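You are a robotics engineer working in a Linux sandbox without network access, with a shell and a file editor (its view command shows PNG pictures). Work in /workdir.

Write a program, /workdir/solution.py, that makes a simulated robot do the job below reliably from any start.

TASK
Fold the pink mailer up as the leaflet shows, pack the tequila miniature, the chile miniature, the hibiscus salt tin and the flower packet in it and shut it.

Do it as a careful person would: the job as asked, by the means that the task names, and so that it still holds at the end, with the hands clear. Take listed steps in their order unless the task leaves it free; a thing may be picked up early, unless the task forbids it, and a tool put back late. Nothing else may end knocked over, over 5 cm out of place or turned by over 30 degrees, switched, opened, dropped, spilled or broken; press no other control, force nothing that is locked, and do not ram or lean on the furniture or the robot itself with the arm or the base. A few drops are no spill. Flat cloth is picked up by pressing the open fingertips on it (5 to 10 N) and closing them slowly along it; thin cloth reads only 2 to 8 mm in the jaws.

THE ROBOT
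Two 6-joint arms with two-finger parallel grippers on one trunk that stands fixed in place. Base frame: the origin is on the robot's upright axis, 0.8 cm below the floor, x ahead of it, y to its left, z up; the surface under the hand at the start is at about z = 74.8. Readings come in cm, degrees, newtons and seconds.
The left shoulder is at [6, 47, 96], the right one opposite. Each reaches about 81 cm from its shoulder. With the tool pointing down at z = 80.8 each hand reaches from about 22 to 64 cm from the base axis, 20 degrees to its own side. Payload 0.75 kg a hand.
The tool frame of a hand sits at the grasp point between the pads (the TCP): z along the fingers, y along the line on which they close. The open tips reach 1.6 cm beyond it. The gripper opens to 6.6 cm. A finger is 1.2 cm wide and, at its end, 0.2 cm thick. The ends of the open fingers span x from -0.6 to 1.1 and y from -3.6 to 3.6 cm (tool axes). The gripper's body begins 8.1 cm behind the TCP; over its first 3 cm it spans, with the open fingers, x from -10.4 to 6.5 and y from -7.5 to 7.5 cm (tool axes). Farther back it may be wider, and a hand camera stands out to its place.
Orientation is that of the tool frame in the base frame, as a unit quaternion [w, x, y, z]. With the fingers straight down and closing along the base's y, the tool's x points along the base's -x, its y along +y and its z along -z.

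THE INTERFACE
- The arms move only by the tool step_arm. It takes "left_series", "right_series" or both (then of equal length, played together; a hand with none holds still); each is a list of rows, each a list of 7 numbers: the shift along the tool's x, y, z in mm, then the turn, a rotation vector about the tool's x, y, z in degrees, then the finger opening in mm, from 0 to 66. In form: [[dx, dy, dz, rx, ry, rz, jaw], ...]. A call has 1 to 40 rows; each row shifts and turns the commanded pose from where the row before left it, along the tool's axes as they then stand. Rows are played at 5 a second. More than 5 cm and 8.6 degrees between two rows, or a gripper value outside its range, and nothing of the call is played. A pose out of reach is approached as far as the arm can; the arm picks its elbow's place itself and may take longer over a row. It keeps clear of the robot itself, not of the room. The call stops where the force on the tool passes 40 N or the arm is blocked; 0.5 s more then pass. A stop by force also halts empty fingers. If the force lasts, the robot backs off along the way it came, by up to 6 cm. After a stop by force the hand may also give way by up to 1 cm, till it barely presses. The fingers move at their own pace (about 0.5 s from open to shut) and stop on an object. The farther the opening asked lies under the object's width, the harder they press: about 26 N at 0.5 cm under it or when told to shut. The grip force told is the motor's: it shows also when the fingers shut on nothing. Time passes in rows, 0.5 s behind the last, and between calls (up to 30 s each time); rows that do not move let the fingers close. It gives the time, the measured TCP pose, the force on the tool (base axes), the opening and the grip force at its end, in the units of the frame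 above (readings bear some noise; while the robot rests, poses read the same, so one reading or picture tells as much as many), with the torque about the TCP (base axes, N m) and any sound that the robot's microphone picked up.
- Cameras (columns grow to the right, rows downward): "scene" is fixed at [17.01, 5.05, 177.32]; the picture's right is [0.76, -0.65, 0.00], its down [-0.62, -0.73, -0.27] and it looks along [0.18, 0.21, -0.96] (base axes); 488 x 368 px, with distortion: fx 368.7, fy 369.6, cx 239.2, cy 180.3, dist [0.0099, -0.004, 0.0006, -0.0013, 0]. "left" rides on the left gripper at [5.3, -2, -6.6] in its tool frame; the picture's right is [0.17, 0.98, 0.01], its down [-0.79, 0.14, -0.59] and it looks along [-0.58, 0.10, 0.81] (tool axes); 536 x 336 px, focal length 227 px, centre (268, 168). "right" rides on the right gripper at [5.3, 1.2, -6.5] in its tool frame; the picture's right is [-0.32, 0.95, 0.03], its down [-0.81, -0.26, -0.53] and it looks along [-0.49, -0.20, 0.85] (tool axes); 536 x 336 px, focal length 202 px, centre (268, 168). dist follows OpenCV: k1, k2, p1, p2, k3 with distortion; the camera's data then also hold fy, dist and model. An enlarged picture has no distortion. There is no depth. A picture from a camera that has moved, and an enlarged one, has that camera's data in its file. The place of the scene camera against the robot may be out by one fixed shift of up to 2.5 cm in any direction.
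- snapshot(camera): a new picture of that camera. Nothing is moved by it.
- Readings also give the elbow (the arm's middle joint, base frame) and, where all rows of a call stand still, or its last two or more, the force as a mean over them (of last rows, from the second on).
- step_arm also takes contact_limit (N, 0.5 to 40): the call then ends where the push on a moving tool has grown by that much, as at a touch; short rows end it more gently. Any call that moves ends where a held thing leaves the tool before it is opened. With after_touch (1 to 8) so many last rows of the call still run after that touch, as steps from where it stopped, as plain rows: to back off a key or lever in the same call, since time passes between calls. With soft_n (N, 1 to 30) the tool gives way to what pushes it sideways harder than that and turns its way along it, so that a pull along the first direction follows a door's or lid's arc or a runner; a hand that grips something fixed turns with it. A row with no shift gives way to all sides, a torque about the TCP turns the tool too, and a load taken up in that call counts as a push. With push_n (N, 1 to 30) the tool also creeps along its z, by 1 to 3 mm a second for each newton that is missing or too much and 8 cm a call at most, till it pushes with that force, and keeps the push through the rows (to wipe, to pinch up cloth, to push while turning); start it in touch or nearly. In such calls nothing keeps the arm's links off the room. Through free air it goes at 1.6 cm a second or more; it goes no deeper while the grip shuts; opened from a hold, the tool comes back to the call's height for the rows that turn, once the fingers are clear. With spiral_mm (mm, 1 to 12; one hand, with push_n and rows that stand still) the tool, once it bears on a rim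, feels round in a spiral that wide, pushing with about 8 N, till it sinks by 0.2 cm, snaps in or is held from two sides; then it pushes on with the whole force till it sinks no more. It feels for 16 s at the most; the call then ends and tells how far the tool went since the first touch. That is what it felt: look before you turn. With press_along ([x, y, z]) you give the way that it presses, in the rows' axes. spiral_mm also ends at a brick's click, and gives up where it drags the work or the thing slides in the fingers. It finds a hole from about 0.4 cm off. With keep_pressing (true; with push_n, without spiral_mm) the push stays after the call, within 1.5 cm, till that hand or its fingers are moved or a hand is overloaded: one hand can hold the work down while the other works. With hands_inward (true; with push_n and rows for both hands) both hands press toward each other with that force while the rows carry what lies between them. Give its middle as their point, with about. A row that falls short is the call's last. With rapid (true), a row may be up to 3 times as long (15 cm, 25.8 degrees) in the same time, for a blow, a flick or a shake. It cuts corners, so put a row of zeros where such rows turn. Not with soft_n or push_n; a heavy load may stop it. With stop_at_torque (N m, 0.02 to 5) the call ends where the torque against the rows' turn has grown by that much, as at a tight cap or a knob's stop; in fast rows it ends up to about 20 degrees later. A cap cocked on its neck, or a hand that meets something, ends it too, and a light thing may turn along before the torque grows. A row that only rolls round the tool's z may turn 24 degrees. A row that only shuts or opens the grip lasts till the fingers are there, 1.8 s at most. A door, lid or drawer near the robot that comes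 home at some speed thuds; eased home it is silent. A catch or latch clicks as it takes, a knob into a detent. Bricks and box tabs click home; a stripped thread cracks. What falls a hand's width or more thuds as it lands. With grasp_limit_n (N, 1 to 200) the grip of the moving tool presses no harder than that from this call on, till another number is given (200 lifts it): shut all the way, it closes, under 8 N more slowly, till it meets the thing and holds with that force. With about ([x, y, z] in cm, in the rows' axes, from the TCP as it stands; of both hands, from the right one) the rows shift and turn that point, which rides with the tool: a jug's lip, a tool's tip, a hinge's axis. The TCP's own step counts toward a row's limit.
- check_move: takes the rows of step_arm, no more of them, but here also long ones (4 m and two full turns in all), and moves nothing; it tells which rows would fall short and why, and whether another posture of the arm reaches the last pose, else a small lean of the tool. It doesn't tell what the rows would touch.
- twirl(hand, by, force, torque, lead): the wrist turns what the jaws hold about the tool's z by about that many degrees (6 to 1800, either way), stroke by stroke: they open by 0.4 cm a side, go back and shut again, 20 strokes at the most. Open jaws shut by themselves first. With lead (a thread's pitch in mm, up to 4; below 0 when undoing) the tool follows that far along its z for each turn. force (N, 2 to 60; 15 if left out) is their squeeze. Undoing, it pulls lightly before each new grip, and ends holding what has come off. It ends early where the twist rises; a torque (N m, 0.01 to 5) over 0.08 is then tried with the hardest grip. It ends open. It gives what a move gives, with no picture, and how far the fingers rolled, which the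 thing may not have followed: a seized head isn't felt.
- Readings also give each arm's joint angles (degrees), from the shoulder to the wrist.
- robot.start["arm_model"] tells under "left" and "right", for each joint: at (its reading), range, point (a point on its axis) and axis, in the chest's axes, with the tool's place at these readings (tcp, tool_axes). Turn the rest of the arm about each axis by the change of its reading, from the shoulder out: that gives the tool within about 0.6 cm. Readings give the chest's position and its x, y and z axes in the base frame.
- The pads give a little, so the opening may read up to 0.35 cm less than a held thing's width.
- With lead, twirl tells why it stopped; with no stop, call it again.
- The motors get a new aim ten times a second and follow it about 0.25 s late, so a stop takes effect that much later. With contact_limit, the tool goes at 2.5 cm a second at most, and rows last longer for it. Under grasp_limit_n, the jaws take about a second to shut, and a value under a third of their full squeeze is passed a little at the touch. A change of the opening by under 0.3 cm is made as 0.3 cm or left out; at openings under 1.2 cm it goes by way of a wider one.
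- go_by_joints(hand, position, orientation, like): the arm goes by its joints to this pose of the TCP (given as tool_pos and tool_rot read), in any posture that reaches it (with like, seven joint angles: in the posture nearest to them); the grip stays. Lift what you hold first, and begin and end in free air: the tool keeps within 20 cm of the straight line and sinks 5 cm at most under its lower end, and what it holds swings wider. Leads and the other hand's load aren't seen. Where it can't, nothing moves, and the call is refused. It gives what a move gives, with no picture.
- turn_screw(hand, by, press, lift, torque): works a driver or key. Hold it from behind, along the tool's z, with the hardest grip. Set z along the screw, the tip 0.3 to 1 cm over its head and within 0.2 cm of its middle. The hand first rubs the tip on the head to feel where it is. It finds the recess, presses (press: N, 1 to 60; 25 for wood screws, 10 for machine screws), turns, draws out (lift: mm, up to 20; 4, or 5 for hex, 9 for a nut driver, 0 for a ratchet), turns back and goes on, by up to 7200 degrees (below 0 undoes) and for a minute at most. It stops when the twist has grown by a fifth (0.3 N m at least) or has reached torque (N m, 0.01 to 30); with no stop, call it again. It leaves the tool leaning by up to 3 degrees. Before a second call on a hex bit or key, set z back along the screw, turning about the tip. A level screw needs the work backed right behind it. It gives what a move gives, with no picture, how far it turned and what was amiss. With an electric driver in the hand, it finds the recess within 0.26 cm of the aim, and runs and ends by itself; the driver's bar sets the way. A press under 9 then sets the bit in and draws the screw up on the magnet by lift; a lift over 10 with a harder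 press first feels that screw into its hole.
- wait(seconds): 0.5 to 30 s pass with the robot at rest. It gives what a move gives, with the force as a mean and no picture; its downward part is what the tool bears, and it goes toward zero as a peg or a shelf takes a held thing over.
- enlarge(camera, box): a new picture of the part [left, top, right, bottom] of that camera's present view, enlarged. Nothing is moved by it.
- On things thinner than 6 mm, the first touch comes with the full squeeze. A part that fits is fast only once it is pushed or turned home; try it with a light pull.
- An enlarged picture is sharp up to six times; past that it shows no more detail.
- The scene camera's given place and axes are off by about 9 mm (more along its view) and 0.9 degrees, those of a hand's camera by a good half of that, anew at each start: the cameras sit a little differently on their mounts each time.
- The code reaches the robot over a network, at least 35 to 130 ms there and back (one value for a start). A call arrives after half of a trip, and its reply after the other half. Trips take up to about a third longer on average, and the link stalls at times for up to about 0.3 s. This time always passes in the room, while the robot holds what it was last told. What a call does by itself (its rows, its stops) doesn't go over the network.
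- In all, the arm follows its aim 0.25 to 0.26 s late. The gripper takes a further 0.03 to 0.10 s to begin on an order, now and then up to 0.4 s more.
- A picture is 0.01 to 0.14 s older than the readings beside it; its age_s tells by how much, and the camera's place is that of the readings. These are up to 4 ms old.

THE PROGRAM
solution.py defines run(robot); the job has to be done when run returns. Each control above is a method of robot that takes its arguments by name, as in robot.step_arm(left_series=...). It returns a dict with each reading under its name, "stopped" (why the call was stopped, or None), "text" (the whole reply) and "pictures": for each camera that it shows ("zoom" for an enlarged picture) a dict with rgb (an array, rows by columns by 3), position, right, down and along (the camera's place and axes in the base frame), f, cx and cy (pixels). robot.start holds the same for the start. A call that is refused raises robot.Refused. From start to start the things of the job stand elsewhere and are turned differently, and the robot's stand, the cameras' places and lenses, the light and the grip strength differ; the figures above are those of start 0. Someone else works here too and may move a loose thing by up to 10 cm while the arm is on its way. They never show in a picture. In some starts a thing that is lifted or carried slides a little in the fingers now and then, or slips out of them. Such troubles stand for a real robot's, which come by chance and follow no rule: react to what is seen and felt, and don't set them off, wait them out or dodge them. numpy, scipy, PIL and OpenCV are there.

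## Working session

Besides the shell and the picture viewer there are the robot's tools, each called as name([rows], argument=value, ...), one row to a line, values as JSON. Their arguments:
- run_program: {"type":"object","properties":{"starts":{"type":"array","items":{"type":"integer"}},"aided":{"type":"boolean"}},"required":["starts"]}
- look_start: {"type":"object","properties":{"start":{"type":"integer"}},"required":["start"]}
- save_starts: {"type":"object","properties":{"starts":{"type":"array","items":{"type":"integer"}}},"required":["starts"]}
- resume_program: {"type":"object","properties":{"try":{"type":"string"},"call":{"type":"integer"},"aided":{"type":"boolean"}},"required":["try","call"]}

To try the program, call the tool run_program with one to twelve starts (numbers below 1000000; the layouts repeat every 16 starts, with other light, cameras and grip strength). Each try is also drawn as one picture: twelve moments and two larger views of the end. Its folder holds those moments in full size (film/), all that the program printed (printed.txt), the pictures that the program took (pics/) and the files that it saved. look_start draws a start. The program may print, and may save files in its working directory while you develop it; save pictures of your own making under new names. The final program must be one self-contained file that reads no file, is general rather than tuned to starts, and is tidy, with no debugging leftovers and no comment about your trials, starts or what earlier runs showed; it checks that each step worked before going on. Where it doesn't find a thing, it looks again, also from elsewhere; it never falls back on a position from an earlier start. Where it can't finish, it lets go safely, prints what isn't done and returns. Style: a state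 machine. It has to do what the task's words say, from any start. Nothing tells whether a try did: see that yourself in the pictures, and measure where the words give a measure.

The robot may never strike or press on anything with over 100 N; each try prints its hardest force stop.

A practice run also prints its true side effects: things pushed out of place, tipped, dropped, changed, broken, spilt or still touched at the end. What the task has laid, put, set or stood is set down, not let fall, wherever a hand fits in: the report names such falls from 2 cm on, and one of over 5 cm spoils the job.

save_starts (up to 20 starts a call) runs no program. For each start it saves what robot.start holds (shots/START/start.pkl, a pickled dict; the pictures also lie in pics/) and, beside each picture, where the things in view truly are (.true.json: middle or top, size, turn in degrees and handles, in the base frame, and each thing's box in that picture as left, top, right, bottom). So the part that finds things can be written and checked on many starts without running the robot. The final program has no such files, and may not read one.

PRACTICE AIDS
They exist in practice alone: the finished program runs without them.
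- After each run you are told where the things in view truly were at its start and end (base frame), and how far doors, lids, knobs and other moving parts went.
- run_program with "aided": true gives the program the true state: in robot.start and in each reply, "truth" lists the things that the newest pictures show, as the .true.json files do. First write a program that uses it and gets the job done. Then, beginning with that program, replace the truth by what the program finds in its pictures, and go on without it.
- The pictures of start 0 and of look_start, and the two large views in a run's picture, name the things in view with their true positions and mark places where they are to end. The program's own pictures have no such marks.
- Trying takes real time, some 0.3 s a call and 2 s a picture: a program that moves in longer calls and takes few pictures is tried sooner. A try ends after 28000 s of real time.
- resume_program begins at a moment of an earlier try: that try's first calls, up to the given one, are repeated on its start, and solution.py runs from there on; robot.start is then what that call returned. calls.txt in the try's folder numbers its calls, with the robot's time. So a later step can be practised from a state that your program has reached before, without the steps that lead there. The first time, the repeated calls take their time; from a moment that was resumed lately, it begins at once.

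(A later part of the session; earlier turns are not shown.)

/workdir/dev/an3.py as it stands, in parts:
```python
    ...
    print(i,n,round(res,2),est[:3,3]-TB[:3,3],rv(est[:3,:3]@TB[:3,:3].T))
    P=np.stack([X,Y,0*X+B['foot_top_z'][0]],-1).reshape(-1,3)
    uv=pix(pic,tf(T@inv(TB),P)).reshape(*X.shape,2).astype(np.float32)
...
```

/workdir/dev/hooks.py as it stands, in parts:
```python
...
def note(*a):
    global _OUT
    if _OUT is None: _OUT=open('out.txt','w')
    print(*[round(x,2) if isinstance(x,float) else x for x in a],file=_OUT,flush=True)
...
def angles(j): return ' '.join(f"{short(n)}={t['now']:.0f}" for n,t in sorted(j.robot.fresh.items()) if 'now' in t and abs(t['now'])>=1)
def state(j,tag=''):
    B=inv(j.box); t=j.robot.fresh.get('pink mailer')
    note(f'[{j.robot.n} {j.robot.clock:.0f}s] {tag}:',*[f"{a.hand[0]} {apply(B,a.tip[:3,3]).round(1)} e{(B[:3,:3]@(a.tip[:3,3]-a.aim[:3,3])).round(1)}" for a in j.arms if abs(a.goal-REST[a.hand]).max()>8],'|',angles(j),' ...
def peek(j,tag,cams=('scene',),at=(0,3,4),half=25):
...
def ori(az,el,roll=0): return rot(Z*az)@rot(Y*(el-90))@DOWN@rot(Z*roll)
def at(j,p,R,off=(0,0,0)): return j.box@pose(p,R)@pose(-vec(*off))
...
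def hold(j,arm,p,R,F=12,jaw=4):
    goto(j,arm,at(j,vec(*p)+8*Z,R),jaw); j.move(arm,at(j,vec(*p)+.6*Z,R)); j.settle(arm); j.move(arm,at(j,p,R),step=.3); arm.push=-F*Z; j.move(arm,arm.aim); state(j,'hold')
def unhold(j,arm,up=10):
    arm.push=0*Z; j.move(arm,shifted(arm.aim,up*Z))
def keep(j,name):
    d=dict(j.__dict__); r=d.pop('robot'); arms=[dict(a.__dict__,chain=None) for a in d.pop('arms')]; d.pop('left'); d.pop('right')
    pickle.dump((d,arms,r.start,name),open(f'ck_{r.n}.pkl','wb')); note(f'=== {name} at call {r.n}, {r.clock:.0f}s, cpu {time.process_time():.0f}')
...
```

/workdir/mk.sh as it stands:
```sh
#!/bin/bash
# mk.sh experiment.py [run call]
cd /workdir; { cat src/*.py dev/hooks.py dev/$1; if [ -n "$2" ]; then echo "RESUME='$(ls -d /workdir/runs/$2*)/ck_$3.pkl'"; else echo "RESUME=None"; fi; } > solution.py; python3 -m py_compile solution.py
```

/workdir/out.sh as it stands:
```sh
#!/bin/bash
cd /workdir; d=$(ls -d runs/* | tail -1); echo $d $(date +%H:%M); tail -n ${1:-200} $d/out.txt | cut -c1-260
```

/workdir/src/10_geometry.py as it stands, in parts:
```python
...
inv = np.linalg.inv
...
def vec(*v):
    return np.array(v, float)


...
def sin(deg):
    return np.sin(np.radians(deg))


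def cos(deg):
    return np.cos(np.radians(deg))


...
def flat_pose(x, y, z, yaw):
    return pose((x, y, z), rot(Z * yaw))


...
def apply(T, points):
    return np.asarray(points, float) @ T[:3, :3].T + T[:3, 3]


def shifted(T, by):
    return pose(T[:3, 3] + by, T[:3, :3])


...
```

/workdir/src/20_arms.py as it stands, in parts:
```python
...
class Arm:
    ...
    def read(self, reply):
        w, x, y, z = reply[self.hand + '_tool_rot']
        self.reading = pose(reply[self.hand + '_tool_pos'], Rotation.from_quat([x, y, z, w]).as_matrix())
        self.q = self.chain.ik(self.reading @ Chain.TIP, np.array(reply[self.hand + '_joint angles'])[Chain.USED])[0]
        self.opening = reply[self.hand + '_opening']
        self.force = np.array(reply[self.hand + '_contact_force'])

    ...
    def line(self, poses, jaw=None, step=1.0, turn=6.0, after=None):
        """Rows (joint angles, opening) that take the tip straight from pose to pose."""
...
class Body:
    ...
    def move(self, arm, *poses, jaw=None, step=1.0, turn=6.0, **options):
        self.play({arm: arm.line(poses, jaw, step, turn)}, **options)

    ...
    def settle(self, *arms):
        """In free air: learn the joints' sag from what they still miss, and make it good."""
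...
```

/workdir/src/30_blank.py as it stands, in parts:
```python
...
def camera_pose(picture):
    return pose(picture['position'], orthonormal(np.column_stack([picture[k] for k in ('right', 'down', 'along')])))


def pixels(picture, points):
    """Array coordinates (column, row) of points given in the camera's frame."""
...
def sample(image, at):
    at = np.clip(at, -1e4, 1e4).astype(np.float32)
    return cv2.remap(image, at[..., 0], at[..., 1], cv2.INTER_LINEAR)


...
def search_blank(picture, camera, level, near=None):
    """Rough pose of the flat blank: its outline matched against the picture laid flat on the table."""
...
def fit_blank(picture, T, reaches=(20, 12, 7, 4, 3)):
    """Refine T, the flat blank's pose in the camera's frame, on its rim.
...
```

```bash
cd /workdir && cat > dev/x5.py <<'EOF'
def ang(j,n):
    t=j.robot.truth.get(n); return t['now'] if t else 0
def experiment(j,name):
    L,A=j.arms
    B=j.box[:3,:3]
    R=ori(180,48,90); off=(0,-3.5,0); P=lambda r,a: at(j,vec(9.87+r*cos(a),0,r*sin(a)),R,off)
    peek(j,'s',['right'])
    A.push=0*Z
    j.move(A,P(10.5,15),step=5)
    j.move(A,P(10,30),P(8,40),P(5.3,45)); peek(j,'in',['scene','right'])
    a=45
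    for top in (60,75,90,105,120,135):
        j.move(A,*[P(5.3,x) for x in np.linspace(a,top,8)],step=.7); peek(j,f'at {top}',['scene']); note(A.force@B)
        a=max(30,top-65)
        j.move(A,*[P(5.3,x) for x in np.linspace(top,a,8)],step=.7); peek(j,f'back to {a}',['scene'])
        j.robot.wait(seconds=5); state(j,'5 s later')
        keep(j,str(top))
EOF
./mk.sh x5.py 012 86
```

```text
(no output)
```

resume_program(try="012_start6", call=86, aided=true)

```text
start 6: the program ran to its end; ended at 210 s after 35 calls; force stops 0; side effects: kit box is still touched; kit box right side is still touched; picture: runs/014_start6/film.png
truly, at the start (base frame, cm): pink mailer middle [33.6, 8.9, 74.7], turned -71.0 degrees; tequila miniature middle [23.4, -11.4, 75.5], turned 0.0 degrees; pink mailer inside top [34.0, 9.0, 74.9], turned -71.0 degrees; chile miniature middle [33.5, 52.6, 75.5], turned 29.0 degrees; hibiscus salt tin middle [56.0, 29.7, 75.4], turned 24.0 degrees; flower packet middle [50.0, -9.4, 75.5], turned -162.0 degrees; pink mailer right outer wall middle [37.9, -3.3, 74.7], turned to -0.0 degrees (shut 90.0, open 0.0); pink mailer right wall top middle [39.0, -6.5, 74.7], turned to 0.0 degrees (shut 90.0, open 0.0); pink mailer right front ear middle [29.3, -5.5, 74.7], turned to -0.0 degrees (shut 90.0, open 0.0); pink mailer right inner wall middle [40.1, -9.7, 74.7], turned to 0.0 degrees (shut 90.0, open 0.0); pink mailer right back ear middle [45.9, 0.3, 74.7], turned to 0.0 degrees (shut 90.0, open 0.0); pink mailer front wall middle [25.2, 5.9, 74.7], turned to 0.0 degrees (shut 90.0, open 0.0); pink mailer back wall middle [42.1, 11.8, 74.7], turned to -0.0 degrees (shut 90.0, open 0.0); pink mailer right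 lid wing middle [54.1, 4.4, 74.7], turned to 0.0 degrees (shut 90.0, open 0.0); pink mailer left inner wall middle [27.1, 27.4, 74.7], turned to 0.0 degrees (shut 90.0, open 0.0); pink mailer left back ear middle [37.9, 23.2, 74.7], turned to 0.0 degrees (shut 90.0, open 0.0)
truly, at the end (base frame, cm): pink mailer middle [34.1, 9.3, 74.7], turned -70.0 degrees; tequila miniature middle [23.4, -11.4, 75.5], turned 0.0 degrees; pink mailer inside top [34.5, 9.4, 74.9], turned -70.0 degrees; chile miniature middle [33.5, 52.6, 75.5], turned 29.0 degrees; hibiscus salt tin middle [56.0, 29.7, 75.4], turned 24.0 degrees; flower packet middle [50.0, -9.4, 75.5], turned -162.0 degrees; pink mailer right wall top middle [38.3, -2.2, 80.7], turned to -1.2 degrees (shut 90.0, open 0.0); pink mailer right inner wall middle [38.8, -3.5, 83.8], turned to -1.2 degrees (shut 90.0, open 0.0); pink mailer right outer wall middle [37.9, -1.0, 77.6], turned to 68.6 degrees (shut 90.0, open 0.0); pink mailer front wall middle [25.8, 6.2, 74.7], turned to 0.0 degrees (shut 90.0, open 0.0); pink mailer back wall middle [42.6, 12.3, 74.7], turned to 0.0 degrees (shut 90.0, open 0.0); pink mailer left outer wall middle [29.7, 21.4, 74.7], turned to 0.0 degrees (shut 90.0, open 0.0); pink mailer right front ear middle [30.0, -5.1, 74.7], turned to 0.0 degrees (shut 90.0, open 0.0); pink mailer left front ear middle [21.7, 17.6, 74.7], turned to 0.0 degrees (shut 90.0, open 0.0); pink mailer right back ear middle [46.6, 0.9, 74.7], turned to 0.0 degrees (shut 90.0, open 0.0); pink mailer left back ear middle [38.3, 23.7, 74.7], turned to 0.0 degrees (shut 90.0, open 0.0)
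truly, parts that move: pink mailer right outer wall turns from 90 (shut) to 0 (open) degrees: -0 at the start, -0 to 117.1 on the way, 68.6 at the end; pink mailer right wall top turns from 90 (shut) to 0 (open) degrees: 0 at the start, -2.9 to 7.1 on the way, -1.2 at the end; pink mailer right front ear turns from 90 (shut) to 0 (open) degrees: -0 at the start, -0 to -0 on the way, 0 at the end; pink mailer right inner wall turns from 90 (shut) to 0 (open) degrees: 0 at the start, -2.9 to 6.3 on the way, -1.2 at the end; pink mailer right back ear turns from 90 (shut) to 0 (open) degrees: 0 at the start, 0 to 0 on the way, 0 at the end; pink mailer front wall turns from 90 (shut) to 0 (open) degrees: 0 at the start, 0 to 0 on the way, 0 at the end; pink mailer back wall turns from 90 (shut) to 0 (open) degrees: -0 at the start, -0 to -0 on the way, 0 at the end; pink mailer right lid wing turns from 90 (shut) to 0 (open) degrees: 0 at the start, 0 to 0 on the way, 0 at the end
```

```bash
cd /workdir && ./out.sh && ./sheet.py last 1,3: 4 400
```

```text
runs/014_start6 01:42
resumed lifted [(array([32.91, 12.16, 76.81]), [32.91, 12.16, 76.81]), (array([39.57, -8.78, 80.37]), [39.55, -8.78, 80.38])]
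[87 133s] s: l [-3.   0.2  0.1] e[0.  0.2 0.1] r [17.6 -0.5  4.5] e[-2.3 -0.5  0.8] | RIW=6 ROW=13 RWT=6 | [33.5, 9.0, 74.7] -71.0 0
[91 137s] in: l [-3.   0.2  0.1] e[0.  0.2 0.1] r [11.8  0.6  6.1] e[ 0.8  0.6 -0. ] | RIW=2 ROW=43 RWT=3 | [33.5, 9.0, 74.7] -71.0 0
[93 139s] at 60: l [-3.   0.2  0.1] e[0.  0.2 0.1] r [10.9  0.5  6.6] e[ 0.9  0.5 -0.3] | RIW=1 ROW=53 RWT=1 | [33.5, 9.0, 74.7] -71.0 0
[ 1.67  1.74 -5.7 ]
[95 142s] back to 30: l [-3.   0.2  0.1] e[0.  0.2 0.1] r [12.  0.  5.] e[0.1 0.  0. ] | RIW=1 ROW=37 RWT=2 | [33.5, 9.0, 74.7] -71.0 0
[96 147s] 5 s later: l [-3.   0.2  0.1] e[0.  0.2 0.1] r [12.  0.  5.] e[0.1 0.  0. ] | RIW=1 ROW=37 RWT=2 | [33.5, 9.0, 74.7] -71.0 0
=== 60 at call 96, 147s, cpu 0
[98 150s] at 75: l [-3.   0.2  0.1] e[0.  0.2 0.1] r [9.3 0.1 7.2] e[ 0.6  0.1 -0.2] | RIW=1 ROW=70 RWT=1 | [33.5, 9.0, 74.7] -71.0 0
[ 5.9  -8.86  0.8 ]
[100 152s] back to 30: l [-3.   0.2  0.1] e[0.  0.2 0.1] r [11.9  0.   5. ] e[0.1 0.  0.1] | RIW=1 ROW=37 RWT=1 | [33.5, 9.0, 74.7] -71.0 0
[101 158s] 5 s later: l [-3.   0.2  0.1] e[0.  0.2 0.1] r [11.9  0.   5. ] e[0.1 0.  0.1] | RIW=1 ROW=37 RWT=1 | [33.5, 9.0, 74.7] -71.0 0
=== 75 at call 101, 158s, cpu 0
[103 161s] at 90: l [-3.   0.2  0.1] e[0.  0.2 0.1] r [8.  0.4 7.6] e[ 0.7  0.4 -0. ] | RIW=1 ROW=84 RWT=1 | [33.5, 9.0, 74.7] -71.0 0
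[ 6.24 -9.4   1.6 ]
[105 165s] back to 30: l [-3.   0.2  0.1] e[0.  0.2 0.1] r [11.9 -0.   5. ] e[ 0. -0.  0.] | RIW=1 ROW=40 RWT=1 | [33.5, 9.0, 74.7] -71.0 0
[106 171s] 5 s later: l [-3.   0.2  0.1] e[0.  0.2 0.1] r [11.9 -0.   5. ] e[ 0. -0.  0.] | RIW=1 ROW=40 RWT=1 | [33.5, 9.0, 74.7] -71.0 0
=== 90 at call 106, 171s, cpu 0
[108 174s] at 105: l [-3.   0.2  0.1] e[0.  0.2 0.1] r [6.6 0.5 7.6] e[0.7 0.5 0.1] | RIW=1 ROW=99 RWT=1 | [33.5, 9.0, 74.7] -71.0 0
[ 6.07 -7.75  1.8 ]
[110 178s] back to 40: l [-3.   0.2  0.1] e[0.  0.2 0.1] r [11.4 -0.1  5.8] e[ 0.1 -0.1  0. ] | RIW=1 ROW=48 RWT=1 | [33.5, 9.0, 74.7] -71.0 0
[111 184s] 5 s later: l [-3.   0.2  0.1] e[0.  0.2 0.1] r [11.4 -0.1  5.8] e[ 0.1 -0.1  0. ] | RIW=1 ROW=48 RWT=1 | [33.5, 9.0, 74.7] -71.0 0
=== 105 at call 111, 184s, cpu 1
[113 188s] at 120: l [-3.   0.2  0.1] e[0.  0.2 0.1] r [5.5 0.6 7.1] e[0.8 0.6 0.1] | RIW=1 ROW=111 RWT=1 | [33.6, 9.0, 74.7] -71.0 0
[  9.42 -11.79   4.  ]
[115 191s] back to 55: l [-3.   0.2  0.1] e[0.  0.2 0.1] r [10.4 -0.1  6.3] e[ 0.  -0.1 -0.4] | ROW=56 | [33.6, 9.0, 74.7] -71.0 0
[116 197s] 5 s later: l [-3.   0.2  0.1] e[0.  0.2 0.1] r [10.4 -0.1  6.3] e[ 0.  -0.1 -0.4] | ROW=56 | [33.6, 9.0, 74.7] -71.0 0
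=== 120 at call 116, 197s, cpu 1
[118 201s] at 135: l [-3.1  0.7  0.1] e[-0.1  0.7  0.1] r [5.  1.3 6.9] e[1.5 1.3 0.8] | RIW=-3 ROW=117 RWT=-3 | [34.2, 9.3, 74.7] -70.0 0
[ 15.   -13.11   9.4 ]
[120 205s] back to 70: l [-3.1  0.6  0.1] e[-0.1  0.6  0.1] r [ 9.4 -0.3  7.1] e[ 0.3 -0.3 -0.2] | RIW=-1 ROW=69 RWT=-1 | [34.1, 9.3, 74.7] -70.0 0
[121 210s] 5 s later: l [-3.1  0.6  0.1] e[-0.1  0.6  0.1] r [ 9.4 -0.3  7.1] e[ 0.3 -0.3 -0.2] | RIW=-1 ROW=69 RWT=-1 | [34.1, 9.3, 74.7] -70.0 0
=== 135 at call 121, 210s, cpu 1
/workdir/runs/014_start6 15
```

View /workdir/v/a.png

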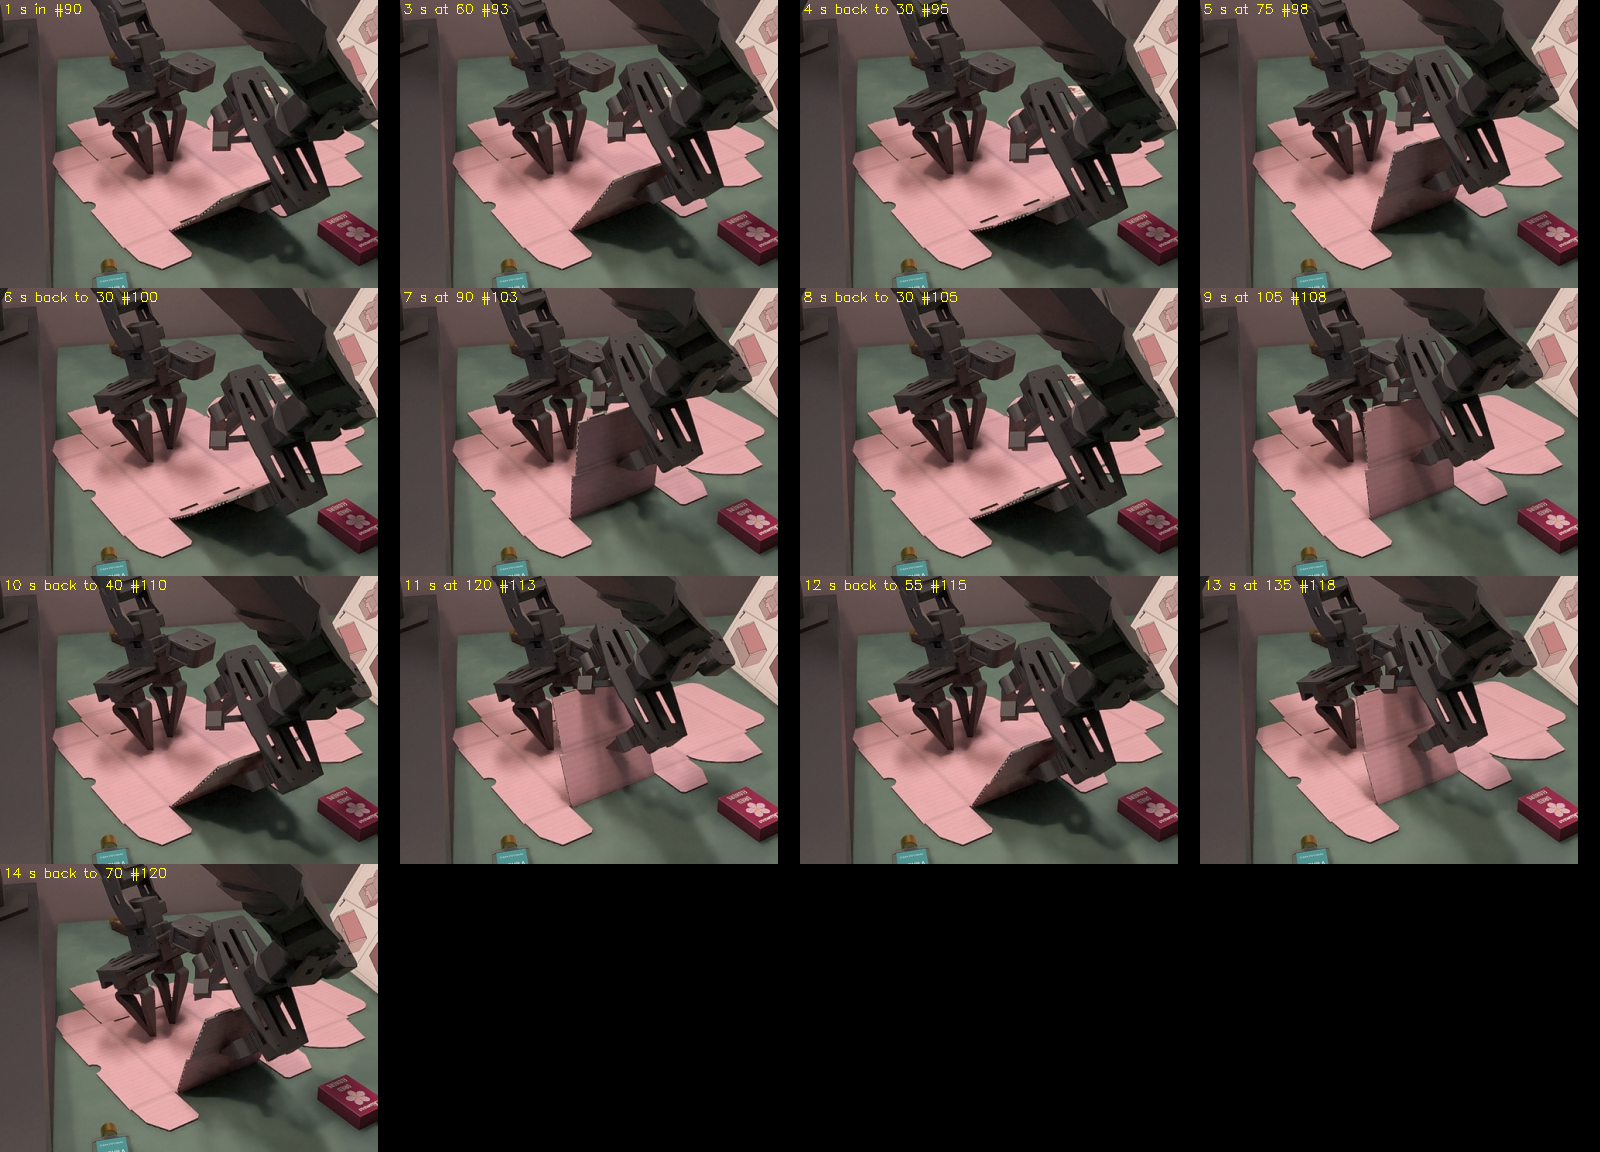

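```bash
cd /workdir && cat > dev/x5.py <<'EOF'
def experiment(j,name):
    L,A=j.arms
    B=j.box[:3,:3]
    off=(0,-3.5,0); P=lambda r,a: at(j,vec(9.87+r*cos(a),0,r*sin(a)),ori(180,48,90),off)
    peek(j,'s',['scene'])
    j.move(A,P(8,25),P(9,10)); state(j,'free')
    unhold(j,L,5); hold(j,L,(-7,0,0),ori(20,55,0))
    j.move(A,P(8,25),P(5.3,40))
    a=40
    for top,wait in ((100,30),(120,0),(135,0),(150,0),(165,0),(178,0)):
        j.move(A,*[P(5.3,x) for x in np.linspace(a,top,12)],step=1); peek(j,f'at {top}',['scene']); note(A.force@B)
        if wait: j.robot.wait(seconds=wait)
        j.move(A,*[P(5.3,x) for x in np.linspace(top,a,12)],step=1); peek(j,f'back to {a}',['scene'])
        j.robot.wait(seconds=10); state(j,'10 s later')
        keep(j,str(top))
EOF
./mk.sh x5.py 014 111
```

```text
(no output)
```

resume_program(try="014_start6", call=111, aided=true)

```text
start 6: the program ran to its end; ended at 339 s after 42 calls; force stops 0; side effects: none; picture: runs/015_start6/film.png
truly, at the start (base frame, cm): pink mailer middle [33.6, 8.9, 74.7], turned -71.0 degrees; tequila miniature middle [23.4, -11.4, 75.5], turned 0.0 degrees; pink mailer inside top [34.0, 9.0, 74.9], turned -71.0 degrees; chile miniature middle [33.5, 52.6, 75.5], turned 29.0 degrees; hibiscus salt tin middle [56.0, 29.7, 75.4], turned 24.0 degrees; flower packet middle [50.0, -9.4, 75.5], turned -162.0 degrees; pink mailer right outer wall middle [37.9, -3.3, 74.7], turned to -0.0 degrees (shut 90.0, open 0.0); pink mailer right wall top middle [39.0, -6.5, 74.7], turned to 0.0 degrees (shut 90.0, open 0.0); pink mailer right front ear middle [29.3, -5.5, 74.7], turned to -0.0 degrees (shut 90.0, open 0.0); pink mailer right inner wall middle [40.1, -9.7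, 74.7], turned to 0.0 degrees (shut 90.0, open 0.0); pink mailer right back ear middle [45.9, 0.3, 74.7], turned to 0.0 degrees (shut 90.0, open 0.0); pink mailer front wall middle [25.2, 5.9, 74.7], turned to 0.0 degrees (shut 90.0, open 0.0); pink mailer back wall middle [42.1, 11.8, 74.7], turned to -0.0 degrees (shut 90.0, open 0.0); pink mailer right lid wing middle [54.1, 4.4, 74.7], turned to 0.0 degrees (shut 90.0, open 0.0); pink mailer left inner wall middle [27.1, 27.4, 74.7], turned to 0.0 degrees (shut 90.0, open 0.0); pink mailer left back ear middle [37.9, 23.2, 74.7], turned to 0.0 degrees (shut 90.0, open 0.0)
truly, at the end (base frame, cm): pink mailer middle [32.8, 19.8, 74.7], turned -84.0 degrees; tequila miniature middle [23.4, -11.4, 75.5], turned 0.0 degrees; pink mailer inside top [33.2, 19.9, 74.9], turned -84.0 degrees; chile miniature middle [33.5, 52.6, 75.5], turned 29.0 degrees; hibiscus salt tin middle [56.4, 32.9, 75.4], turned 35.0 degrees; flower packet middle [50.0, -9.4, 75.5], turned -162.0 degrees; pink mailer right inner wall middle [34.7, 2.4, 80.7], turned to 0.6 degrees (shut 90.0, open 0.0); pink mailer right wall top middle [34.4, 4.9, 78.7], turned to 0.4 degrees (shut 90.0, open 0.0); pink mailer front wall middle [24.0, 18.9, 74.7], turned to 0.0 degrees (shut 90.0, open 0.0); pink mailer right outer wall middle [34.1, 7.6, 76.6], turned to 37.4 degrees (shut 90.0, open 0.0); pink mailer right front ear middle [25.3, 6.8, 74.7], turned to 0.0 degrees (shut 90.0, open 0.0); pink mailer back wall middle [41.7, 20.8, 74.7], turned to -0.0 degrees (shut 90.0, open 0.0); pink mailer right back ear middle [42.9, 8.7, 74.7], turned to 0.0 degrees (shut 90.0, open 0.0); pink mailer left outer wall middle [31.5, 32.6, 74.7], turned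 to -0.0 degrees (shut 90.0, open 0.0); pink mailer left front ear middle [22.8, 30.9, 74.8], turned to 0.3 degrees (shut 90.0, open 0.0); pink mailer left back ear middle [40.3, 32.8, 74.8], turned to 0.4 degrees (shut 90.0, open 0.0)
truly, parts that move: pink mailer right outer wall turns from 90 (shut) to 0 (open) degrees: -0 at the start, -0 to 98.6 on the way, 37.4 at the end; pink mailer right wall top turns from 90 (shut) to 0 (open) degrees: 0 at the start, 0 to 7.1 on the way, 0.4 at the end; pink mailer right front ear turns from 90 (shut) to 0 (open) degrees: -0 at the start, -0 to -0 on the way, 0 at the end; pink mailer right inner wall turns from 90 (shut) to 0 (open) degrees: 0 at the start, 0 to 6.3 on the way, 0.6 at the end; pink mailer right back ear turns from 90 (shut) to 0 (open) degrees: 0 at the start, 0 to 0 on the way, 0 at the end; pink mailer front wall turns from 90 (shut) to 0 (open) degrees: 0 at the start, 0 to 0 on the way, 0 at the end; pink mailer back wall turns from 90 (shut) to 0 (open) degrees: -0 at the start, -0 to -0 on the way, -0 at the end; pink mailer right lid wing turns from 90 (shut) to 0 (open) degrees: 0 at the start, 0 to 0 on the way, 0 at the end
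```

```bash
cd /workdir && ./out.sh && ./sheet.py last 5: 4 400
```

```text
runs/015_start6 01:46
resumed 105 [(array([32.92, 12.16, 76.81]), [32.92, 12.16, 76.81]), (array([37.86, -2.8 , 81.65]), [37.86, -2.8, 81.61])]
[112 184s] s: l [-3.   0.2  0.1] e[0.  0.2 0.1] r [11.4 -0.1  5.8] e[ 0.1 -0.1  0. ] | RIW=1 ROW=48 RWT=1 | [33.5, 9.0, 74.7] -71.0 0
[113 186s] free: l [-3.   0.2  0.1] e[0.  0.2 0.1] r [16.2 -0.2  3.8] e[ 0.1 -0.2 -0.1] | RIW=1 ROW=48 RWT=1 | [33.5, 9.0, 74.7] -71.0 0
goto left [ 51.73   8.1  135.43 -21.91   1.64  22.75]
[121 195s] hold: l [-7.7 -0.3  5. ] e[-0.7 -0.3  5. ] r [16.2 -0.2  3.8] e[ 0.1 -0.2 -0.1] | RIW=1 ROW=48 RWT=1 | [33.5, 9.0, 74.7] -71.0 0
[124 200s] at 100: l [-7.8 -0.4  4.9] e[-0.8 -0.4  4.9] r [6.6 0.2 7.5] e[ 0.2  0.2 -0. ] | RIW=1 ROW=52 RWT=1 | [33.1, 13.8, 75.0] -76.0 1
[ 4.36 -8.1   2.6 ]
[127 234s] back to 40: l [-7.8 -0.4  4.9] e[-0.8 -0.4  4.9] r [11.3 -0.1  5.8] e[-0.  -0.1  0.1] | RIW=1 ROW=48 RWT=1 | [33.0, 14.0, 74.7] -77.0 0
[128 245s] 10 s later: l [-7.8 -0.4  4.9] e[-0.8 -0.4  4.9] r [11.3 -0.1  5.8] e[-0.  -0.1  0.1] | RIW=1 ROW=48 RWT=1 | [33.0, 14.0, 74.7] -77.0 0
=== 100 at call 128, 245s, cpu 0
[130 248s] at 120: l [-7.8 -0.4  4.9] e[-0.8 -0.4  4.9] r [4.9 0.4 7.1] e[0.3 0.4 0.2] | RIW=1 ROW=48 | [32.9, 16.3, 74.7] -80.0 0
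[ 5.  -7.8  2.4]
[132 251s] back to 40: l [-7.8 -0.4  4.9] e[-0.8 -0.4  4.9] r [11.4 -0.1  5.8] e[ 0.1 -0.1  0.1] | RIW=1 ROW=48 | [32.9, 16.3, 74.7] -81.0 0
[133 262s] 10 s later: l [-7.8 -0.4  4.9] e[-0.8 -0.4  4.9] r [11.4 -0.1  5.8] e[ 0.1 -0.1  0.1] | RIW=1 ROW=48 | [32.9, 16.3, 74.7] -81.0 0
=== 120 at call 133, 262s, cpu 1
[135 265s] at 135: l [-7.8 -0.4  4.9] e[-0.8 -0.4  4.9] r [3.8 0.3 6.2] e[0.3 0.3 0.1] | RIW=1 ROW=48 | [32.9, 16.6, 74.7] -81.0 0
[ 4.89 -8.4   2.  ]
[137 268s] back to 40: l [-7.8 -0.4  4.9] e[-0.8 -0.4  4.9] r [11.2 -0.1  5.7] e[-0.1 -0.1 -0. ] | RIW=1 ROW=48 | [32.9, 16.6, 74.7] -81.0 0
[138 279s] 10 s later: l [-7.8 -0.4  4.9] e[-0.8 -0.4  4.9] r [11.2 -0.1  5.7] e[-0.1 -0.1 -0. ] | RIW=1 ROW=48 | [32.9, 16.6, 74.7] -81.0 0
=== 135 at call 138, 279s, cpu 1
[140 282s] at 150: l [-7.8 -0.4  4.9] e[-0.8 -0.4  4.9] r [3.  0.3 5. ] e[0.3 0.3 0. ] | RIW=1 ROW=47 | [32.9, 16.7, 74.7] -81.0 0
[ 6.47 -8.42  3.1 ]
[142 285s] back to 40: l [-7.8 -0.4  4.9] e[-0.8 -0.4  4.9] r [11.4 -0.   5.8] e[ 0. -0.  0.] | RIW=1 ROW=47 | [32.9, 16.7, 74.7] -81.0 0
[143 296s] 10 s later: l [-7.8 -0.4  4.9] e[-0.8 -0.4  4.9] r [11.4 -0.   5.8] e[ 0. -0.  0.] | RIW=1 ROW=47 | [32.9, 16.7, 74.7] -81.0 0
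=== 150 at call 143, 296s, cpu 1
[145 301s] at 165: l [-7.8 -0.4  4.9] e[-0.8 -0.4  4.9] r [2.5 0.4 3.8] e[0.4 0.4 0.1] | RIW=1 ROW=41 | [32.9, 18.6, 74.7] -83.0 0
[ 4.86 -8.49  3.8 ]
[147 307s] back to 40: l [-7.8 -0.4  4.9] e[-0.8 -0.4  4.9] r [11.3  0.1  5.7] e[-0.   0.1 -0. ] | ROW=41 | [32.8, 18.7, 74.7] -83.0 0
[148 318s] 10 s later: l [-7.8 -0.4  4.9] e[-0.8 -0.4  4.9] r [11.3  0.1  5.7] e[-0.   0.1 -0. ] | ROW=41 | [32.8, 18.7, 74.7] -83.0 0
=== 165 at call 148, 318s, cpu 1
[150 323s] at 178: l [-7.8 -0.4  4.9] e[-0.8 -0.4  4.9] r [2.4 0.3 2.8] e[0.4 0.3 0.2] | ROW=38 | [32.8, 19.8, 74.7] -84.0 0
[ 5.44 -8.06  3.8 ]
[152 328s] back to 40: l [-7.8 -0.4  4.9] e[-0.8 -0.4  4.9] r [11.2  0.   5.8] e[-0.1  0.   0.1] | ROW=37 | [32.8, 19.8, 74.7] -84.0 0
[153 339s] 10 s later: l [-7.8 -0.4  4.9] e[-0.8 -0.4  4.9] r [11.2  0.   5.8] e[-0.1  0.   0.1] | ROW=37 | [32.8, 19.8, 74.7] -84.0 0
=== 178 at call 153, 339s, cpu 1
/workdir/runs/015_start6 13
```

```bash
cd /workdir && sed -i 's/hold(j,L,(-7,0,0),ori(20,55,0))/hold(j,L,(-7,0,0),ori(20,70,150),F=15); assert L.tip[2,3]<75.5/; s/j.robot.wait(seconds=10); state(j,.10 s later.)/pass/' dev/x5.py && ./mk.sh x5.py 014 111
```

```text
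(no output)
```

resume_program(try="014_start6", call=111, aided=true)

```text
start 6: the program ran to its end; ended at 273 s after 32 calls; force stops 1, the hardest at 40 N; side effects: kit box is still touched; kit box right side is still touched; kit box right inner is still touched; picture: runs/016_start6/film.png
truly, at the start (base frame, cm): pink mailer middle [33.6, 8.9, 74.7], turned -71.0 degrees; tequila miniature middle [23.4, -11.4, 75.5], turned 0.0 degrees; pink mailer inside top [34.0, 9.0, 74.9], turned -71.0 degrees; chile miniature middle [33.5, 52.6, 75.5], turned 29.0 degrees; hibiscus salt tin middle [56.0, 29.7, 75.4], turned 24.0 degrees; flower packet middle [50.0, -9.4, 75.5], turned -162.0 degrees; pink mailer right outer wall middle [37.9, -3.3, 74.7], turned to -0.0 degrees (shut 90.0, open 0.0); pink mailer right wall top middle [39.0, -6.5, 74.7], turned to 0.0 degrees (shut 90.0, open 0.0); pink mailer right front ear middle [29.3, -5.5, 74.7], turned to -0.0 degrees (shut 90.0, open 0.0); pink mailer right inner wall middle [40.1, -9.7, 74.7], turned to 0.0 degrees (shut 90.0, open 0.0); pink mailer right back ear middle [45.9, 0.3, 74.7], turned to 0.0 degrees (shut 90.0, open 0.0); pink mailer front wall middle [25.2, 5.9, 74.7], turned to 0.0 degrees (shut 90.0, open 0.0); pink mailer back wall middle [42.1, 11.8, 74.7], turned to -0.0 degrees (shut 90.0, open 0.0); pink mailer right lid wing middle [54.1, 4.4, 74.7], turned to 0.0 degrees (shut 90.0, open 0.0); pink mailer left inner wall middle [27.1, 27.4, 74.7], turned to 0.0 degrees (shut 90.0, open 0.0); pink mailer left back ear middle [37.9, 23.2, 74.7], turned to 0.0 degrees (shut 90.0, open 0.0)
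truly, at the end (base frame, cm): pink mailer middle [34.3, 9.8, 74.7], turned -67.0 degrees; tequila miniature middle [23.4, -11.4, 75.5], turned 0.0 degrees; pink mailer inside top [34.6, 9.9, 74.9], turned -67.0 degrees; chile miniature middle [33.5, 52.6, 75.5], turned 29.0 degrees; hibiscus salt tin middle [55.9, 30.1, 75.4], turned 23.0 degrees; flower packet middle [50.0, -9.4, 75.5], turned -162.0 degrees; pink mailer right inner wall middle [35.7, 6.3, 82.0], turned to -12.7 degrees (shut 90.0, open 0.0); pink mailer right wall top middle [36.2, 5.2, 78.9], turned to -18.2 degrees (shut 90.0, open 0.0); pink mailer right outer wall middle [37.2, 2.9, 76.7], turned to 140.7 degrees (shut 90.0, open 0.0); pink mailer left outer wall middle [29.3, 21.6, 74.8], turned to 0.3 degrees (shut 90.0, open 0.0); pink mailer left wall top middle [28.0, 24.8, 74.8], turned to -0.0 degrees (shut 90.0, open 0.0); pink mailer left front ear middle [21.4, 17.5, 74.7], turned to 0.2 degrees (shut 90.0, open 0.0); pink mailer left back ear middle [37.7, 24.3, 74.8], turned to 0.6 degrees (shut 90.0, open 0.0); pink mailer front wall middle [26.0, 6.3, 74.7], turned to 0.0 degrees (shut 90.0, open 0.0); pink mailer back wall middle [42.5, 13.2, 74.7], turned to 0.0 degrees (shut 90.0, open 0.0); pink mailer left inner wall middle [26.7, 27.8, 74.8], turned to -0.0 degrees (shut 90.0, open 0.0)
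truly, parts that move: pink mailer right outer wall turns from 90 (shut) to 0 (open) degrees: -0 at the start, -0 to 142.4 on the way, 140.7 at the end; pink mailer right wall top turns from 90 (shut) to 0 (open) degrees: 0 at the start, -18.2 to 1.2 on the way, -18.2 at the end; pink mailer right front ear turns from 90 (shut) to 0 (open) degrees: -0 at the start, -0 to -0 on the way, 0 at the end; pink mailer right inner wall turns from 90 (shut) to 0 (open) degrees: 0 at the start, -13.6 to 1.3 on the way, -12.7 at the end; pink mailer right back ear turns from 90 (shut) to 0 (open) degrees: 0 at the start, 0 to 0 on the way, 0 at the end; pink mailer front wall turns from 90 (shut) to 0 (open) degrees: 0 at the start, 0 to 0 on the way, 0 at the end; pink mailer back wall turns from 90 (shut) to 0 (open) degrees: -0 at the start, -0 to -0 on the way, 0 at the end; pink mailer right lid wing turns from 90 (shut) to 0 (open) degrees: 0 at the start, 0 to 0 on the way, 0 at the end
```

```bash
cd /workdir && ./out.sh && ./sheet.py last 5: 4 400
```

```text
runs/016_start6 01:49
resumed 105 [(array([32.92, 12.16, 76.81]), [32.92, 12.16, 76.81]), (array([37.86, -2.8 , 81.65]), [37.86, -2.8, 81.61])]
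[112 184s] s: l [-3.   0.2  0.1] e[0.  0.2 0.1] r [11.4 -0.1  5.8] e[ 0.1 -0.1  0. ] | RIW=1 ROW=48 RWT=1 | [33.5, 9.0, 74.7] -71.0 0
[113 186s] free: l [-3.   0.2  0.1] e[0.  0.2 0.1] r [16.2 -0.2  3.9] e[ 0.  -0.2 -0. ] | RIW=1 ROW=48 RWT=1 | [33.5, 9.0, 74.7] -71.0 0
goto left [  51.83   10.63  124.53   -1.02   24.81 -148.  ]
[120 199s] hold: l [-6.9  0.   0.4] e[0.1 0.  0.4] r [16.2 -0.2  3.9] e[ 0.  -0.2 -0.1] | RIW=1 ROW=48 RWT=1 | [33.5, 9.0, 74.7] -71.0 0
[123 204s] at 100: l [-6.9  0.   0.4] e[0.1 0.  0.4] r [6.9 0.3 7.6] e[ 0.6  0.3 -0. ] | RIW=1 ROW=95 RWT=1 | [33.5, 9.0, 74.7] -71.0 0
[ 6.27 -9.3   3.1 ]
[126 238s] back to 40: l [-6.9  0.   0.4] e[0.1 0.  0.4] r [11.3 -0.1  5.6] e[-0.  -0.1 -0.2] | RIW=1 ROW=53 RWT=1 | [33.5, 9.0, 74.7] -71.0 0
=== 100 at call 126, 238s, cpu 0
[128 241s] at 120: l [-6.9  0.   0.4] e[0.1 0.  0.4] r [5.1 0.5 7.1] e[0.5 0.5 0.2] | ROW=115 | [33.5, 9.0, 74.7] -71.0 0
[ 6.91 -8.68  3.3 ]
[130 244s] back to 40: l [-6.9  0.   0.4] e[0.1 0.  0.4] r [11.2  0.   5.8] e[-0.1  0.   0. ] | ROW=58 | [33.5, 9.0, 74.7] -71.0 0
=== 120 at call 130, 244s, cpu 0
[132 247s] at 135: l [-6.9  0.   0.4] e[0.1 0.  0.4] r [4.1 0.6 6.5] e[0.6 0.6 0.4] | RIW=-6 ROW=128 RWT=-7 | [33.5, 9.0, 74.7] -71.0 0
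[ 7.56 -7.74  3.2 ]
[134 250s] back to 40: l [-6.9  0.   0.4] e[0.1 0.  0.4] r [11.4  0.   5.9] e[0.1 0.  0.1] | RIW=-1 ROW=65 RWT=-1 | [33.5, 9.0, 74.7] -71.0 0
=== 135 at call 134, 250s, cpu 1
[136 254s] at 150: l [-6.9  0.   0.4] e[0.1 0.  0.4] r [3.2 0.4 5.6] e[0.5 0.4 0.6] | RIW=-14 ROW=141 RWT=-15 | [33.6, 9.0, 74.7] -71.0 0
[ 11.16 -14.1    9.6 ]
[138 257s] back to 40: l [-6.9  0.   0.4] e[0.1 0.  0.4] r [11.4  0.1  5.7] e[ 0.   0.1 -0.1] | RIW=-1 ROW=73 RWT=-2 | [33.6, 9.0, 74.7] -71.0 0
=== 150 at call 138, 257s, cpu 1
[140 262s] at 165: l [-7.1  0.1  0.4] e[-0.1  0.1  0.4] r [2.9 0.8 5.5] e[0.8 0.8 1.8] | RIW=-13 ROW=142 RWT=-16 | [33.8, 9.3, 74.7] -69.0 0
[ 15.64 -16.41  21.2 ]
[142 268s] back to 40: l [-7.1  0.1  0.4] e[-0.1  0.1  0.4] r [11.3 -0.1  5.7] e[-0.  -0.1 -0.1] | ROW=79 RWT=-3 | [33.8, 9.3, 74.7] -70.0 0
=== 165 at call 142, 268s, cpu 1
   >> 143 stopped in row 23 (right hand): the force on the tool passed its limit at 40 N (the readings are from after the stop); the commanded pose is now the measured one
Traceback (most recent call last):
  File "solution.py", line 544, in run
    robot.job=j; experiment(j,name)
                 ~~~~~~~~~~^^^^^^^^
  File "solution.py", line 559, in experiment
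    j.move(A,*[P(5.3,x) for x in np.linspace(a,top,12)],step=1); peek(j,f'at {top}',['scene']); note(A.force@B)
    ~~~~~~^^^^^^^^^^^^^^^^^^^^^^^^^^^^^^^^^^^^^^^^^^^^^^^^^^^^^
  File "solution.py", line 259, in move
    self.play({arm: arm.line(poses, jaw, step, turn)}, **options)
    ~~~~~~~~~^^^^^^^^^^^^^^^^^^^^^^^^^^^^^^^^^^^^^^^^^^^^^^^^^^^^
  File "solution.py", line 256, in play
    raise Trouble(reply['stopped'])
<run_path>.Trouble: stopped in row 23 (right hand): the force on the tool passed its limit at 40 N (the readings are from after the stop); the commanded pose is now the measured one

/workdir/runs/016_start6 11
```

```bash
cd /workdir && cat > dev/x4.py <<'EOF'
def hz(j,n):
    t=j.robot.fresh.get(n); return t and t['handles'][0][2]
def experiment(j,name):
    L,A=j.arms
    B=j.box[:3,:3]
    def trial(n,e,el,F,step,up=1.0,down=3):
        tag=f'{n} el{el} F{F} v{step}'
        e=vec(*e,0); R=ori(180,el,90); off=(0,-3.5,0); P=lambda x,z: at(j,e+[x,0,z],R,off)
        A.push=0*Z
        j.move(A,shifted(A.aim,B@vec(2,0,.5)),P(1,2.5),P(-1,2),P(-1,.3),P(-1,-.1),P(-1,.6),P(.25,.6),P(.25,.3)); j.settle(A)
        j.move(A,P(.2,-.3),step=.2); 
        A.push=B@vec(-F,0,-down); j.move(A,P(0,-.3),P(0,-.3)); j.robot.snapshot(camera='right'); a=apply(inv(j.box)@A.tip,off)-e,hz(j,n)
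        A.push=B@vec(-F,0,0); j.move(A,P(-.1,up),step=step); note(tag,*a,'->',apply(inv(j.box)@A.tip,off)-e,hz(j,n),angles(j),j.robot.truth['pink mailer']['centre'])
    for n,e in (('right inner wall',(22.7,0)),('right front ear',(15.1,-8.5))):
      for a in [(85,6,.2),(75,6,.2),(65,6,.2),(85,3,.2),(75,3,.5),(75,9,.5)]:
        trial(n,e,*a)
EOF
./mk.sh x4.py 010 72
```

```text
(no output)
```

resume_program(try="010_start6", call=72, aided=true)

```text
start 6: the program ran to its end; ended at 224 s after 66 calls; force stops 0; side effects: kit box is still touched; kit box right front ear is still touched; picture: runs/017_start6/film.png
truly, at the start (base frame, cm): pink mailer middle [33.6, 8.9, 74.7], turned -71.0 degrees; tequila miniature middle [23.4, -11.4, 75.5], turned 0.0 degrees; pink mailer inside top [34.0, 9.0, 74.9], turned -71.0 degrees; chile miniature middle [33.5, 52.6, 75.5], turned 29.0 degrees; hibiscus salt tin middle [56.0, 29.7, 75.4], turned 24.0 degrees; flower packet middle [50.0, -9.4, 75.5], turned -162.0 degrees; pink mailer right outer wall middle [37.9, -3.3, 74.7], turned to -0.0 degrees (shut 90.0, open 0.0); pink mailer right wall top middle [39.0, -6.5, 74.7], turned to 0.0 degrees (shut 90.0, open 0.0); pink mailer right front ear middle [29.3, -5.5, 74.7], turned to -0.0 degrees (shut 90.0, open 0.0); pink mailer right inner wall middle [40.1, -9.7, 74.7], turned to 0.0 degrees (shut 90.0, open 0.0); pink mailer right back ear middle [45.9, 0.3, 74.7], turned to 0.0 degrees (shut 90.0, open 0.0); pink mailer front wall middle [25.2, 5.9, 74.7], turned to 0.0 degrees (shut 90.0, open 0.0); pink mailer back wall middle [42.1, 11.8, 74.7], turned to -0.0 degrees (shut 90.0, open 0.0); pink mailer right lid wing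 middle [54.1, 4.4, 74.7], turned to 0.0 degrees (shut 90.0, open 0.0); pink mailer left inner wall middle [27.1, 27.4, 74.7], turned to 0.0 degrees (shut 90.0, open 0.0); pink mailer left back ear middle [37.9, 23.2, 74.7], turned to 0.0 degrees (shut 90.0, open 0.0)
truly, at the end (base frame, cm): pink mailer middle [33.6, 9.1, 74.7], turned -70.0 degrees; tequila miniature middle [23.4, -11.4, 75.5], turned 0.0 degrees; pink mailer inside top [34.0, 9.2, 74.9], turned -70.0 degrees; chile miniature middle [33.5, 52.6, 75.5], turned 29.0 degrees; hibiscus salt tin middle [56.0, 29.7, 75.4], turned 24.0 degrees; flower packet middle [50.0, -9.4, 75.5], turned -162.0 degrees; pink mailer right front ear middle [29.3, -5.2, 75.3], turned to 12.1 degrees (shut 90.0, open 0.0); pink mailer right outer wall middle [37.9, -3.1, 74.7], turned to 0.0 degrees (shut 90.0, open 0.0); pink mailer front wall middle [25.2, 6.1, 74.7], turned to 0.0 degrees (shut 90.0, open 0.0); pink mailer back wall middle [42.1, 12.1, 74.7], turned to 0.0 degrees (shut 90.0, open 0.0); pink mailer right wall top middle [39.1, -6.3, 74.7], turned to 0.9 degrees (shut 90.0, open 0.0); pink mailer left outer wall middle [29.3, 21.2, 74.7], turned to 0.0 degrees (shut 90.0, open 0.0); pink mailer right inner wall middle [40.2, -9.4, 74.9], turned to 1.0 degrees (shut 90.0, open 0.0); pink mailer left front ear middle [21.2, 17.5, 74.7], turned to 0.0 degrees (shut 90.0, open 0.0); pink mailer left back ear middle [37.9, 23.4, 74.7], turned to 0.0 degrees (shut 90.0, open 0.0); pink mailer left wall top middle [28.2, 24.4, 74.7], turned to -0.0 degrees (shut 90.0, open 0.0)
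truly, parts that move: pink mailer right outer wall turns from 90 (shut) to 0 (open) degrees: -0 at the start, -0 to 5 on the way, 0 at the end; pink mailer right wall top turns from 90 (shut) to 0 (open) degrees: 0 at the start, 0 to 2.9 on the way, 0.9 at the end; pink mailer right front ear turns from 90 (shut) to 0 (open) degrees: -0 at the start, -0 to 13 on the way, 12.1 at the end; pink mailer right inner wall turns from 90 (shut) to 0 (open) degrees: 0 at the start, 0 to 2.5 on the way, 1 at the end; pink mailer right back ear turns from 90 (shut) to 0 (open) degrees: 0 at the start, 0 to 0 on the way, 0 at the end; pink mailer front wall turns from 90 (shut) to 0 (open) degrees: 0 at the start, 0 to 0.1 on the way, 0 at the end; pink mailer back wall turns from 90 (shut) to 0 (open) degrees: -0 at the start, -0 to -0 on the way, 0 at the end; pink mailer right lid wing turns from 90 (shut) to 0 (open) degrees: 0 at the start, 0 to 0 on the way, 0 at the end
```

```bash
cd /workdir && ./out.sh
```

```text
runs/017_start6 01:53
resumed under [(array([32.92, 12.12, 76.8 ]), [32.94, 12.12, 76.81]), (array([ 41.54, -10.53,  77.95]), [41.53, -10.54, 77.97])]
right inner wall el85 F6 v0.2 [ 0.12  0.1  -0.18] 74.7 -> [-0.08  0.08  0.77] 75.6 RIW=1 ROW=3 RWT=2 [33.6, 8.9, 74.7]
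right inner wall el75 F6 v0.2 [-0.06 -0.01 -0.2 ] 74.8 -> [-0.11 -0.01  0.88] 75.8 RIW=2 ROW=3 RWT=2 [33.6, 8.9, 74.7]
right inner wall el65 F6 v0.2 [ 0.01  0.15 -0.19] 75.0 -> [-0.2   0.13  0.93] 76.0 RIW=2 ROW=4 RWT=2 [33.6, 9.0, 74.7]
right inner wall el85 F3 v0.2 [-0.06  0.22 -0.12] 74.8 -> [-0.09  0.13  0.91] 75.8 RIW=1 ROW=4 RWT=2 [33.6, 9.0, 74.7]
right inner wall el75 F3 v0.5 [ 0.03  0.01 -0.18] 75.0 -> [-0.21  0.18  1.2 ] 76.3 RIW=2 ROW=5 RWT=3 [33.6, 9.0, 74.7]
right inner wall el75 F9 v0.5 [-0.13 -0.04 -0.19] 74.8 -> [-0.18 -0.06  0.92] 75.8 RIW=2 ROW=3 RWT=3 [33.6, 9.0, 74.7]
right front ear el85 F6 v0.2 [ 0.01  0.07 -0.18] 74.7 -> [-0.09  0.08  0.99] 75.7 RFE=12 RIW=1 [33.6, 9.0, 74.7]
right front ear el75 F6 v0.2 [ 0.02 -0.06 -0.13] 74.7 -> [-0.81  0.    1.36] 74.8 RIW=1 [33.6, 9.0, 74.7]
right front ear el65 F6 v0.2 [-0.02  0.01 -0.22] 74.7 -> [-0.41  0.02  1.28] 74.7 RIW=1 [33.6, 9.0, 74.7]
right front ear el85 F3 v0.2 [ 0.19  0.18 -0.24] 74.7 -> [-0.33  0.11  1.14] 74.7 RIW=1 [33.6, 9.0, 74.7]
right front ear el75 F3 v0.5 [ 0.05  0.15 -0.24] 74.7 -> [-0.1   0.14  1.01] 75.8 RFE=13 RIW=1 [33.6, 9.0, 74.7]
right front ear el75 F9 v0.5 [ 0.01 -0.1  -0.21] 74.7 -> [-0.16 -0.12  0.92] 75.7 RFE=12 RIW=1 [33.6, 9.1, 74.7]
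```

```bash
cd /workdir && cat > dev/lib.py <<'EOF'
import glob,pickle,json,sys,time
exec(''.join(open(f).read() for f in sorted(glob.glob('/workdir/src/*.py'))))
np.set_printoptions(precision=2,suppress=True,linewidth=200)
def start(n): return pickle.load(open(f'/workdir/shots/{n}/start.pkl','rb'))
def truth(n):
    out={}
    for f in glob.glob(f'/workdir/shots/{n}/pics/*.true.json'):
        d=json.load(open(f)); d=d if isinstance(d,list) else d.get('things',d)
        out.update({t['name']:t for t in d})
    return out
def rundir(a):
    a=str(a)
    if a.startswith('last'): return sorted(glob.glob('/workdir/runs/*'))[-1+int(a[4:] or 0)]
    return sorted(glob.glob(f'/workdir/runs/{int(a):03d}_*' if a.isdigit() else f'/workdir/runs/{a}'))[0]
def log(a): return pickle.load(open(rundir(a)+'/log.pkl','rb'))
def bgr(p,g=.75): return np.ascontiguousarray((255*(p['rgb'][...,::-1]/255.)**g).astype(np.uint8))
def sheet(ims,cols,out='/workdir/v/a.png'):
    h=max(i.shape[0] for i in ims); w=max(i.shape[1] for i in ims)
    ims=[cv2.copyMakeBorder(i,0,h-i.shape[0],0,w-i.shape[1],0) for i in ims]
    while len(ims)%cols: ims.append(ims[0]*0)
    cv2.imwrite(out,np.vstack([np.hstack(ims[r:r+cols]) for r in range(0,len(ims),cols)]))
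EOF
cat > dev/t1.py <<'EOF'
from lib import *
ims=[]
for n in range(16):
    s=start(n); t=truth(n); p=s['pictures']['scene']; m=t['pink mailer']; B=flat_pose(*m['centre'][:2],m['foot_top_z'][1],m['yaw'])
    C=camera_pose(p); T,a,_=fit_blank(p,inv(C)@search_blank(p,C,74.6)); C=B@inv(T)
    k=3.3; xs=90-np.arange(int(90*k))/k; ys=70-np.arange(int(115*k))/k
    g=np.stack([*np.meshgrid(xs,ys,indexing='ij'),np.full((len(xs),len(ys)),B[2,3]-.3)],-1)
    im=sample(bgr(p,.6),pixels(p,apply(inv(C),g)))
    f=lambda x,y:(int((70-y)*k),int((90-x)*k))
    for x in (20,60,70): cv2.line(im,f(x,70),f(x,-45),(0,255,255),1)
    for y in (0,-30): cv2.line(im,f(0,y),f(90,y),(0,255,255),1)
    cv2.putText(im,str(n),(5,20),0,.7,(255,255,255),2); ims.append(im)
sheet(ims,4)
EOF
cd dev && python3 t1.py
```

```text
(no output)
```

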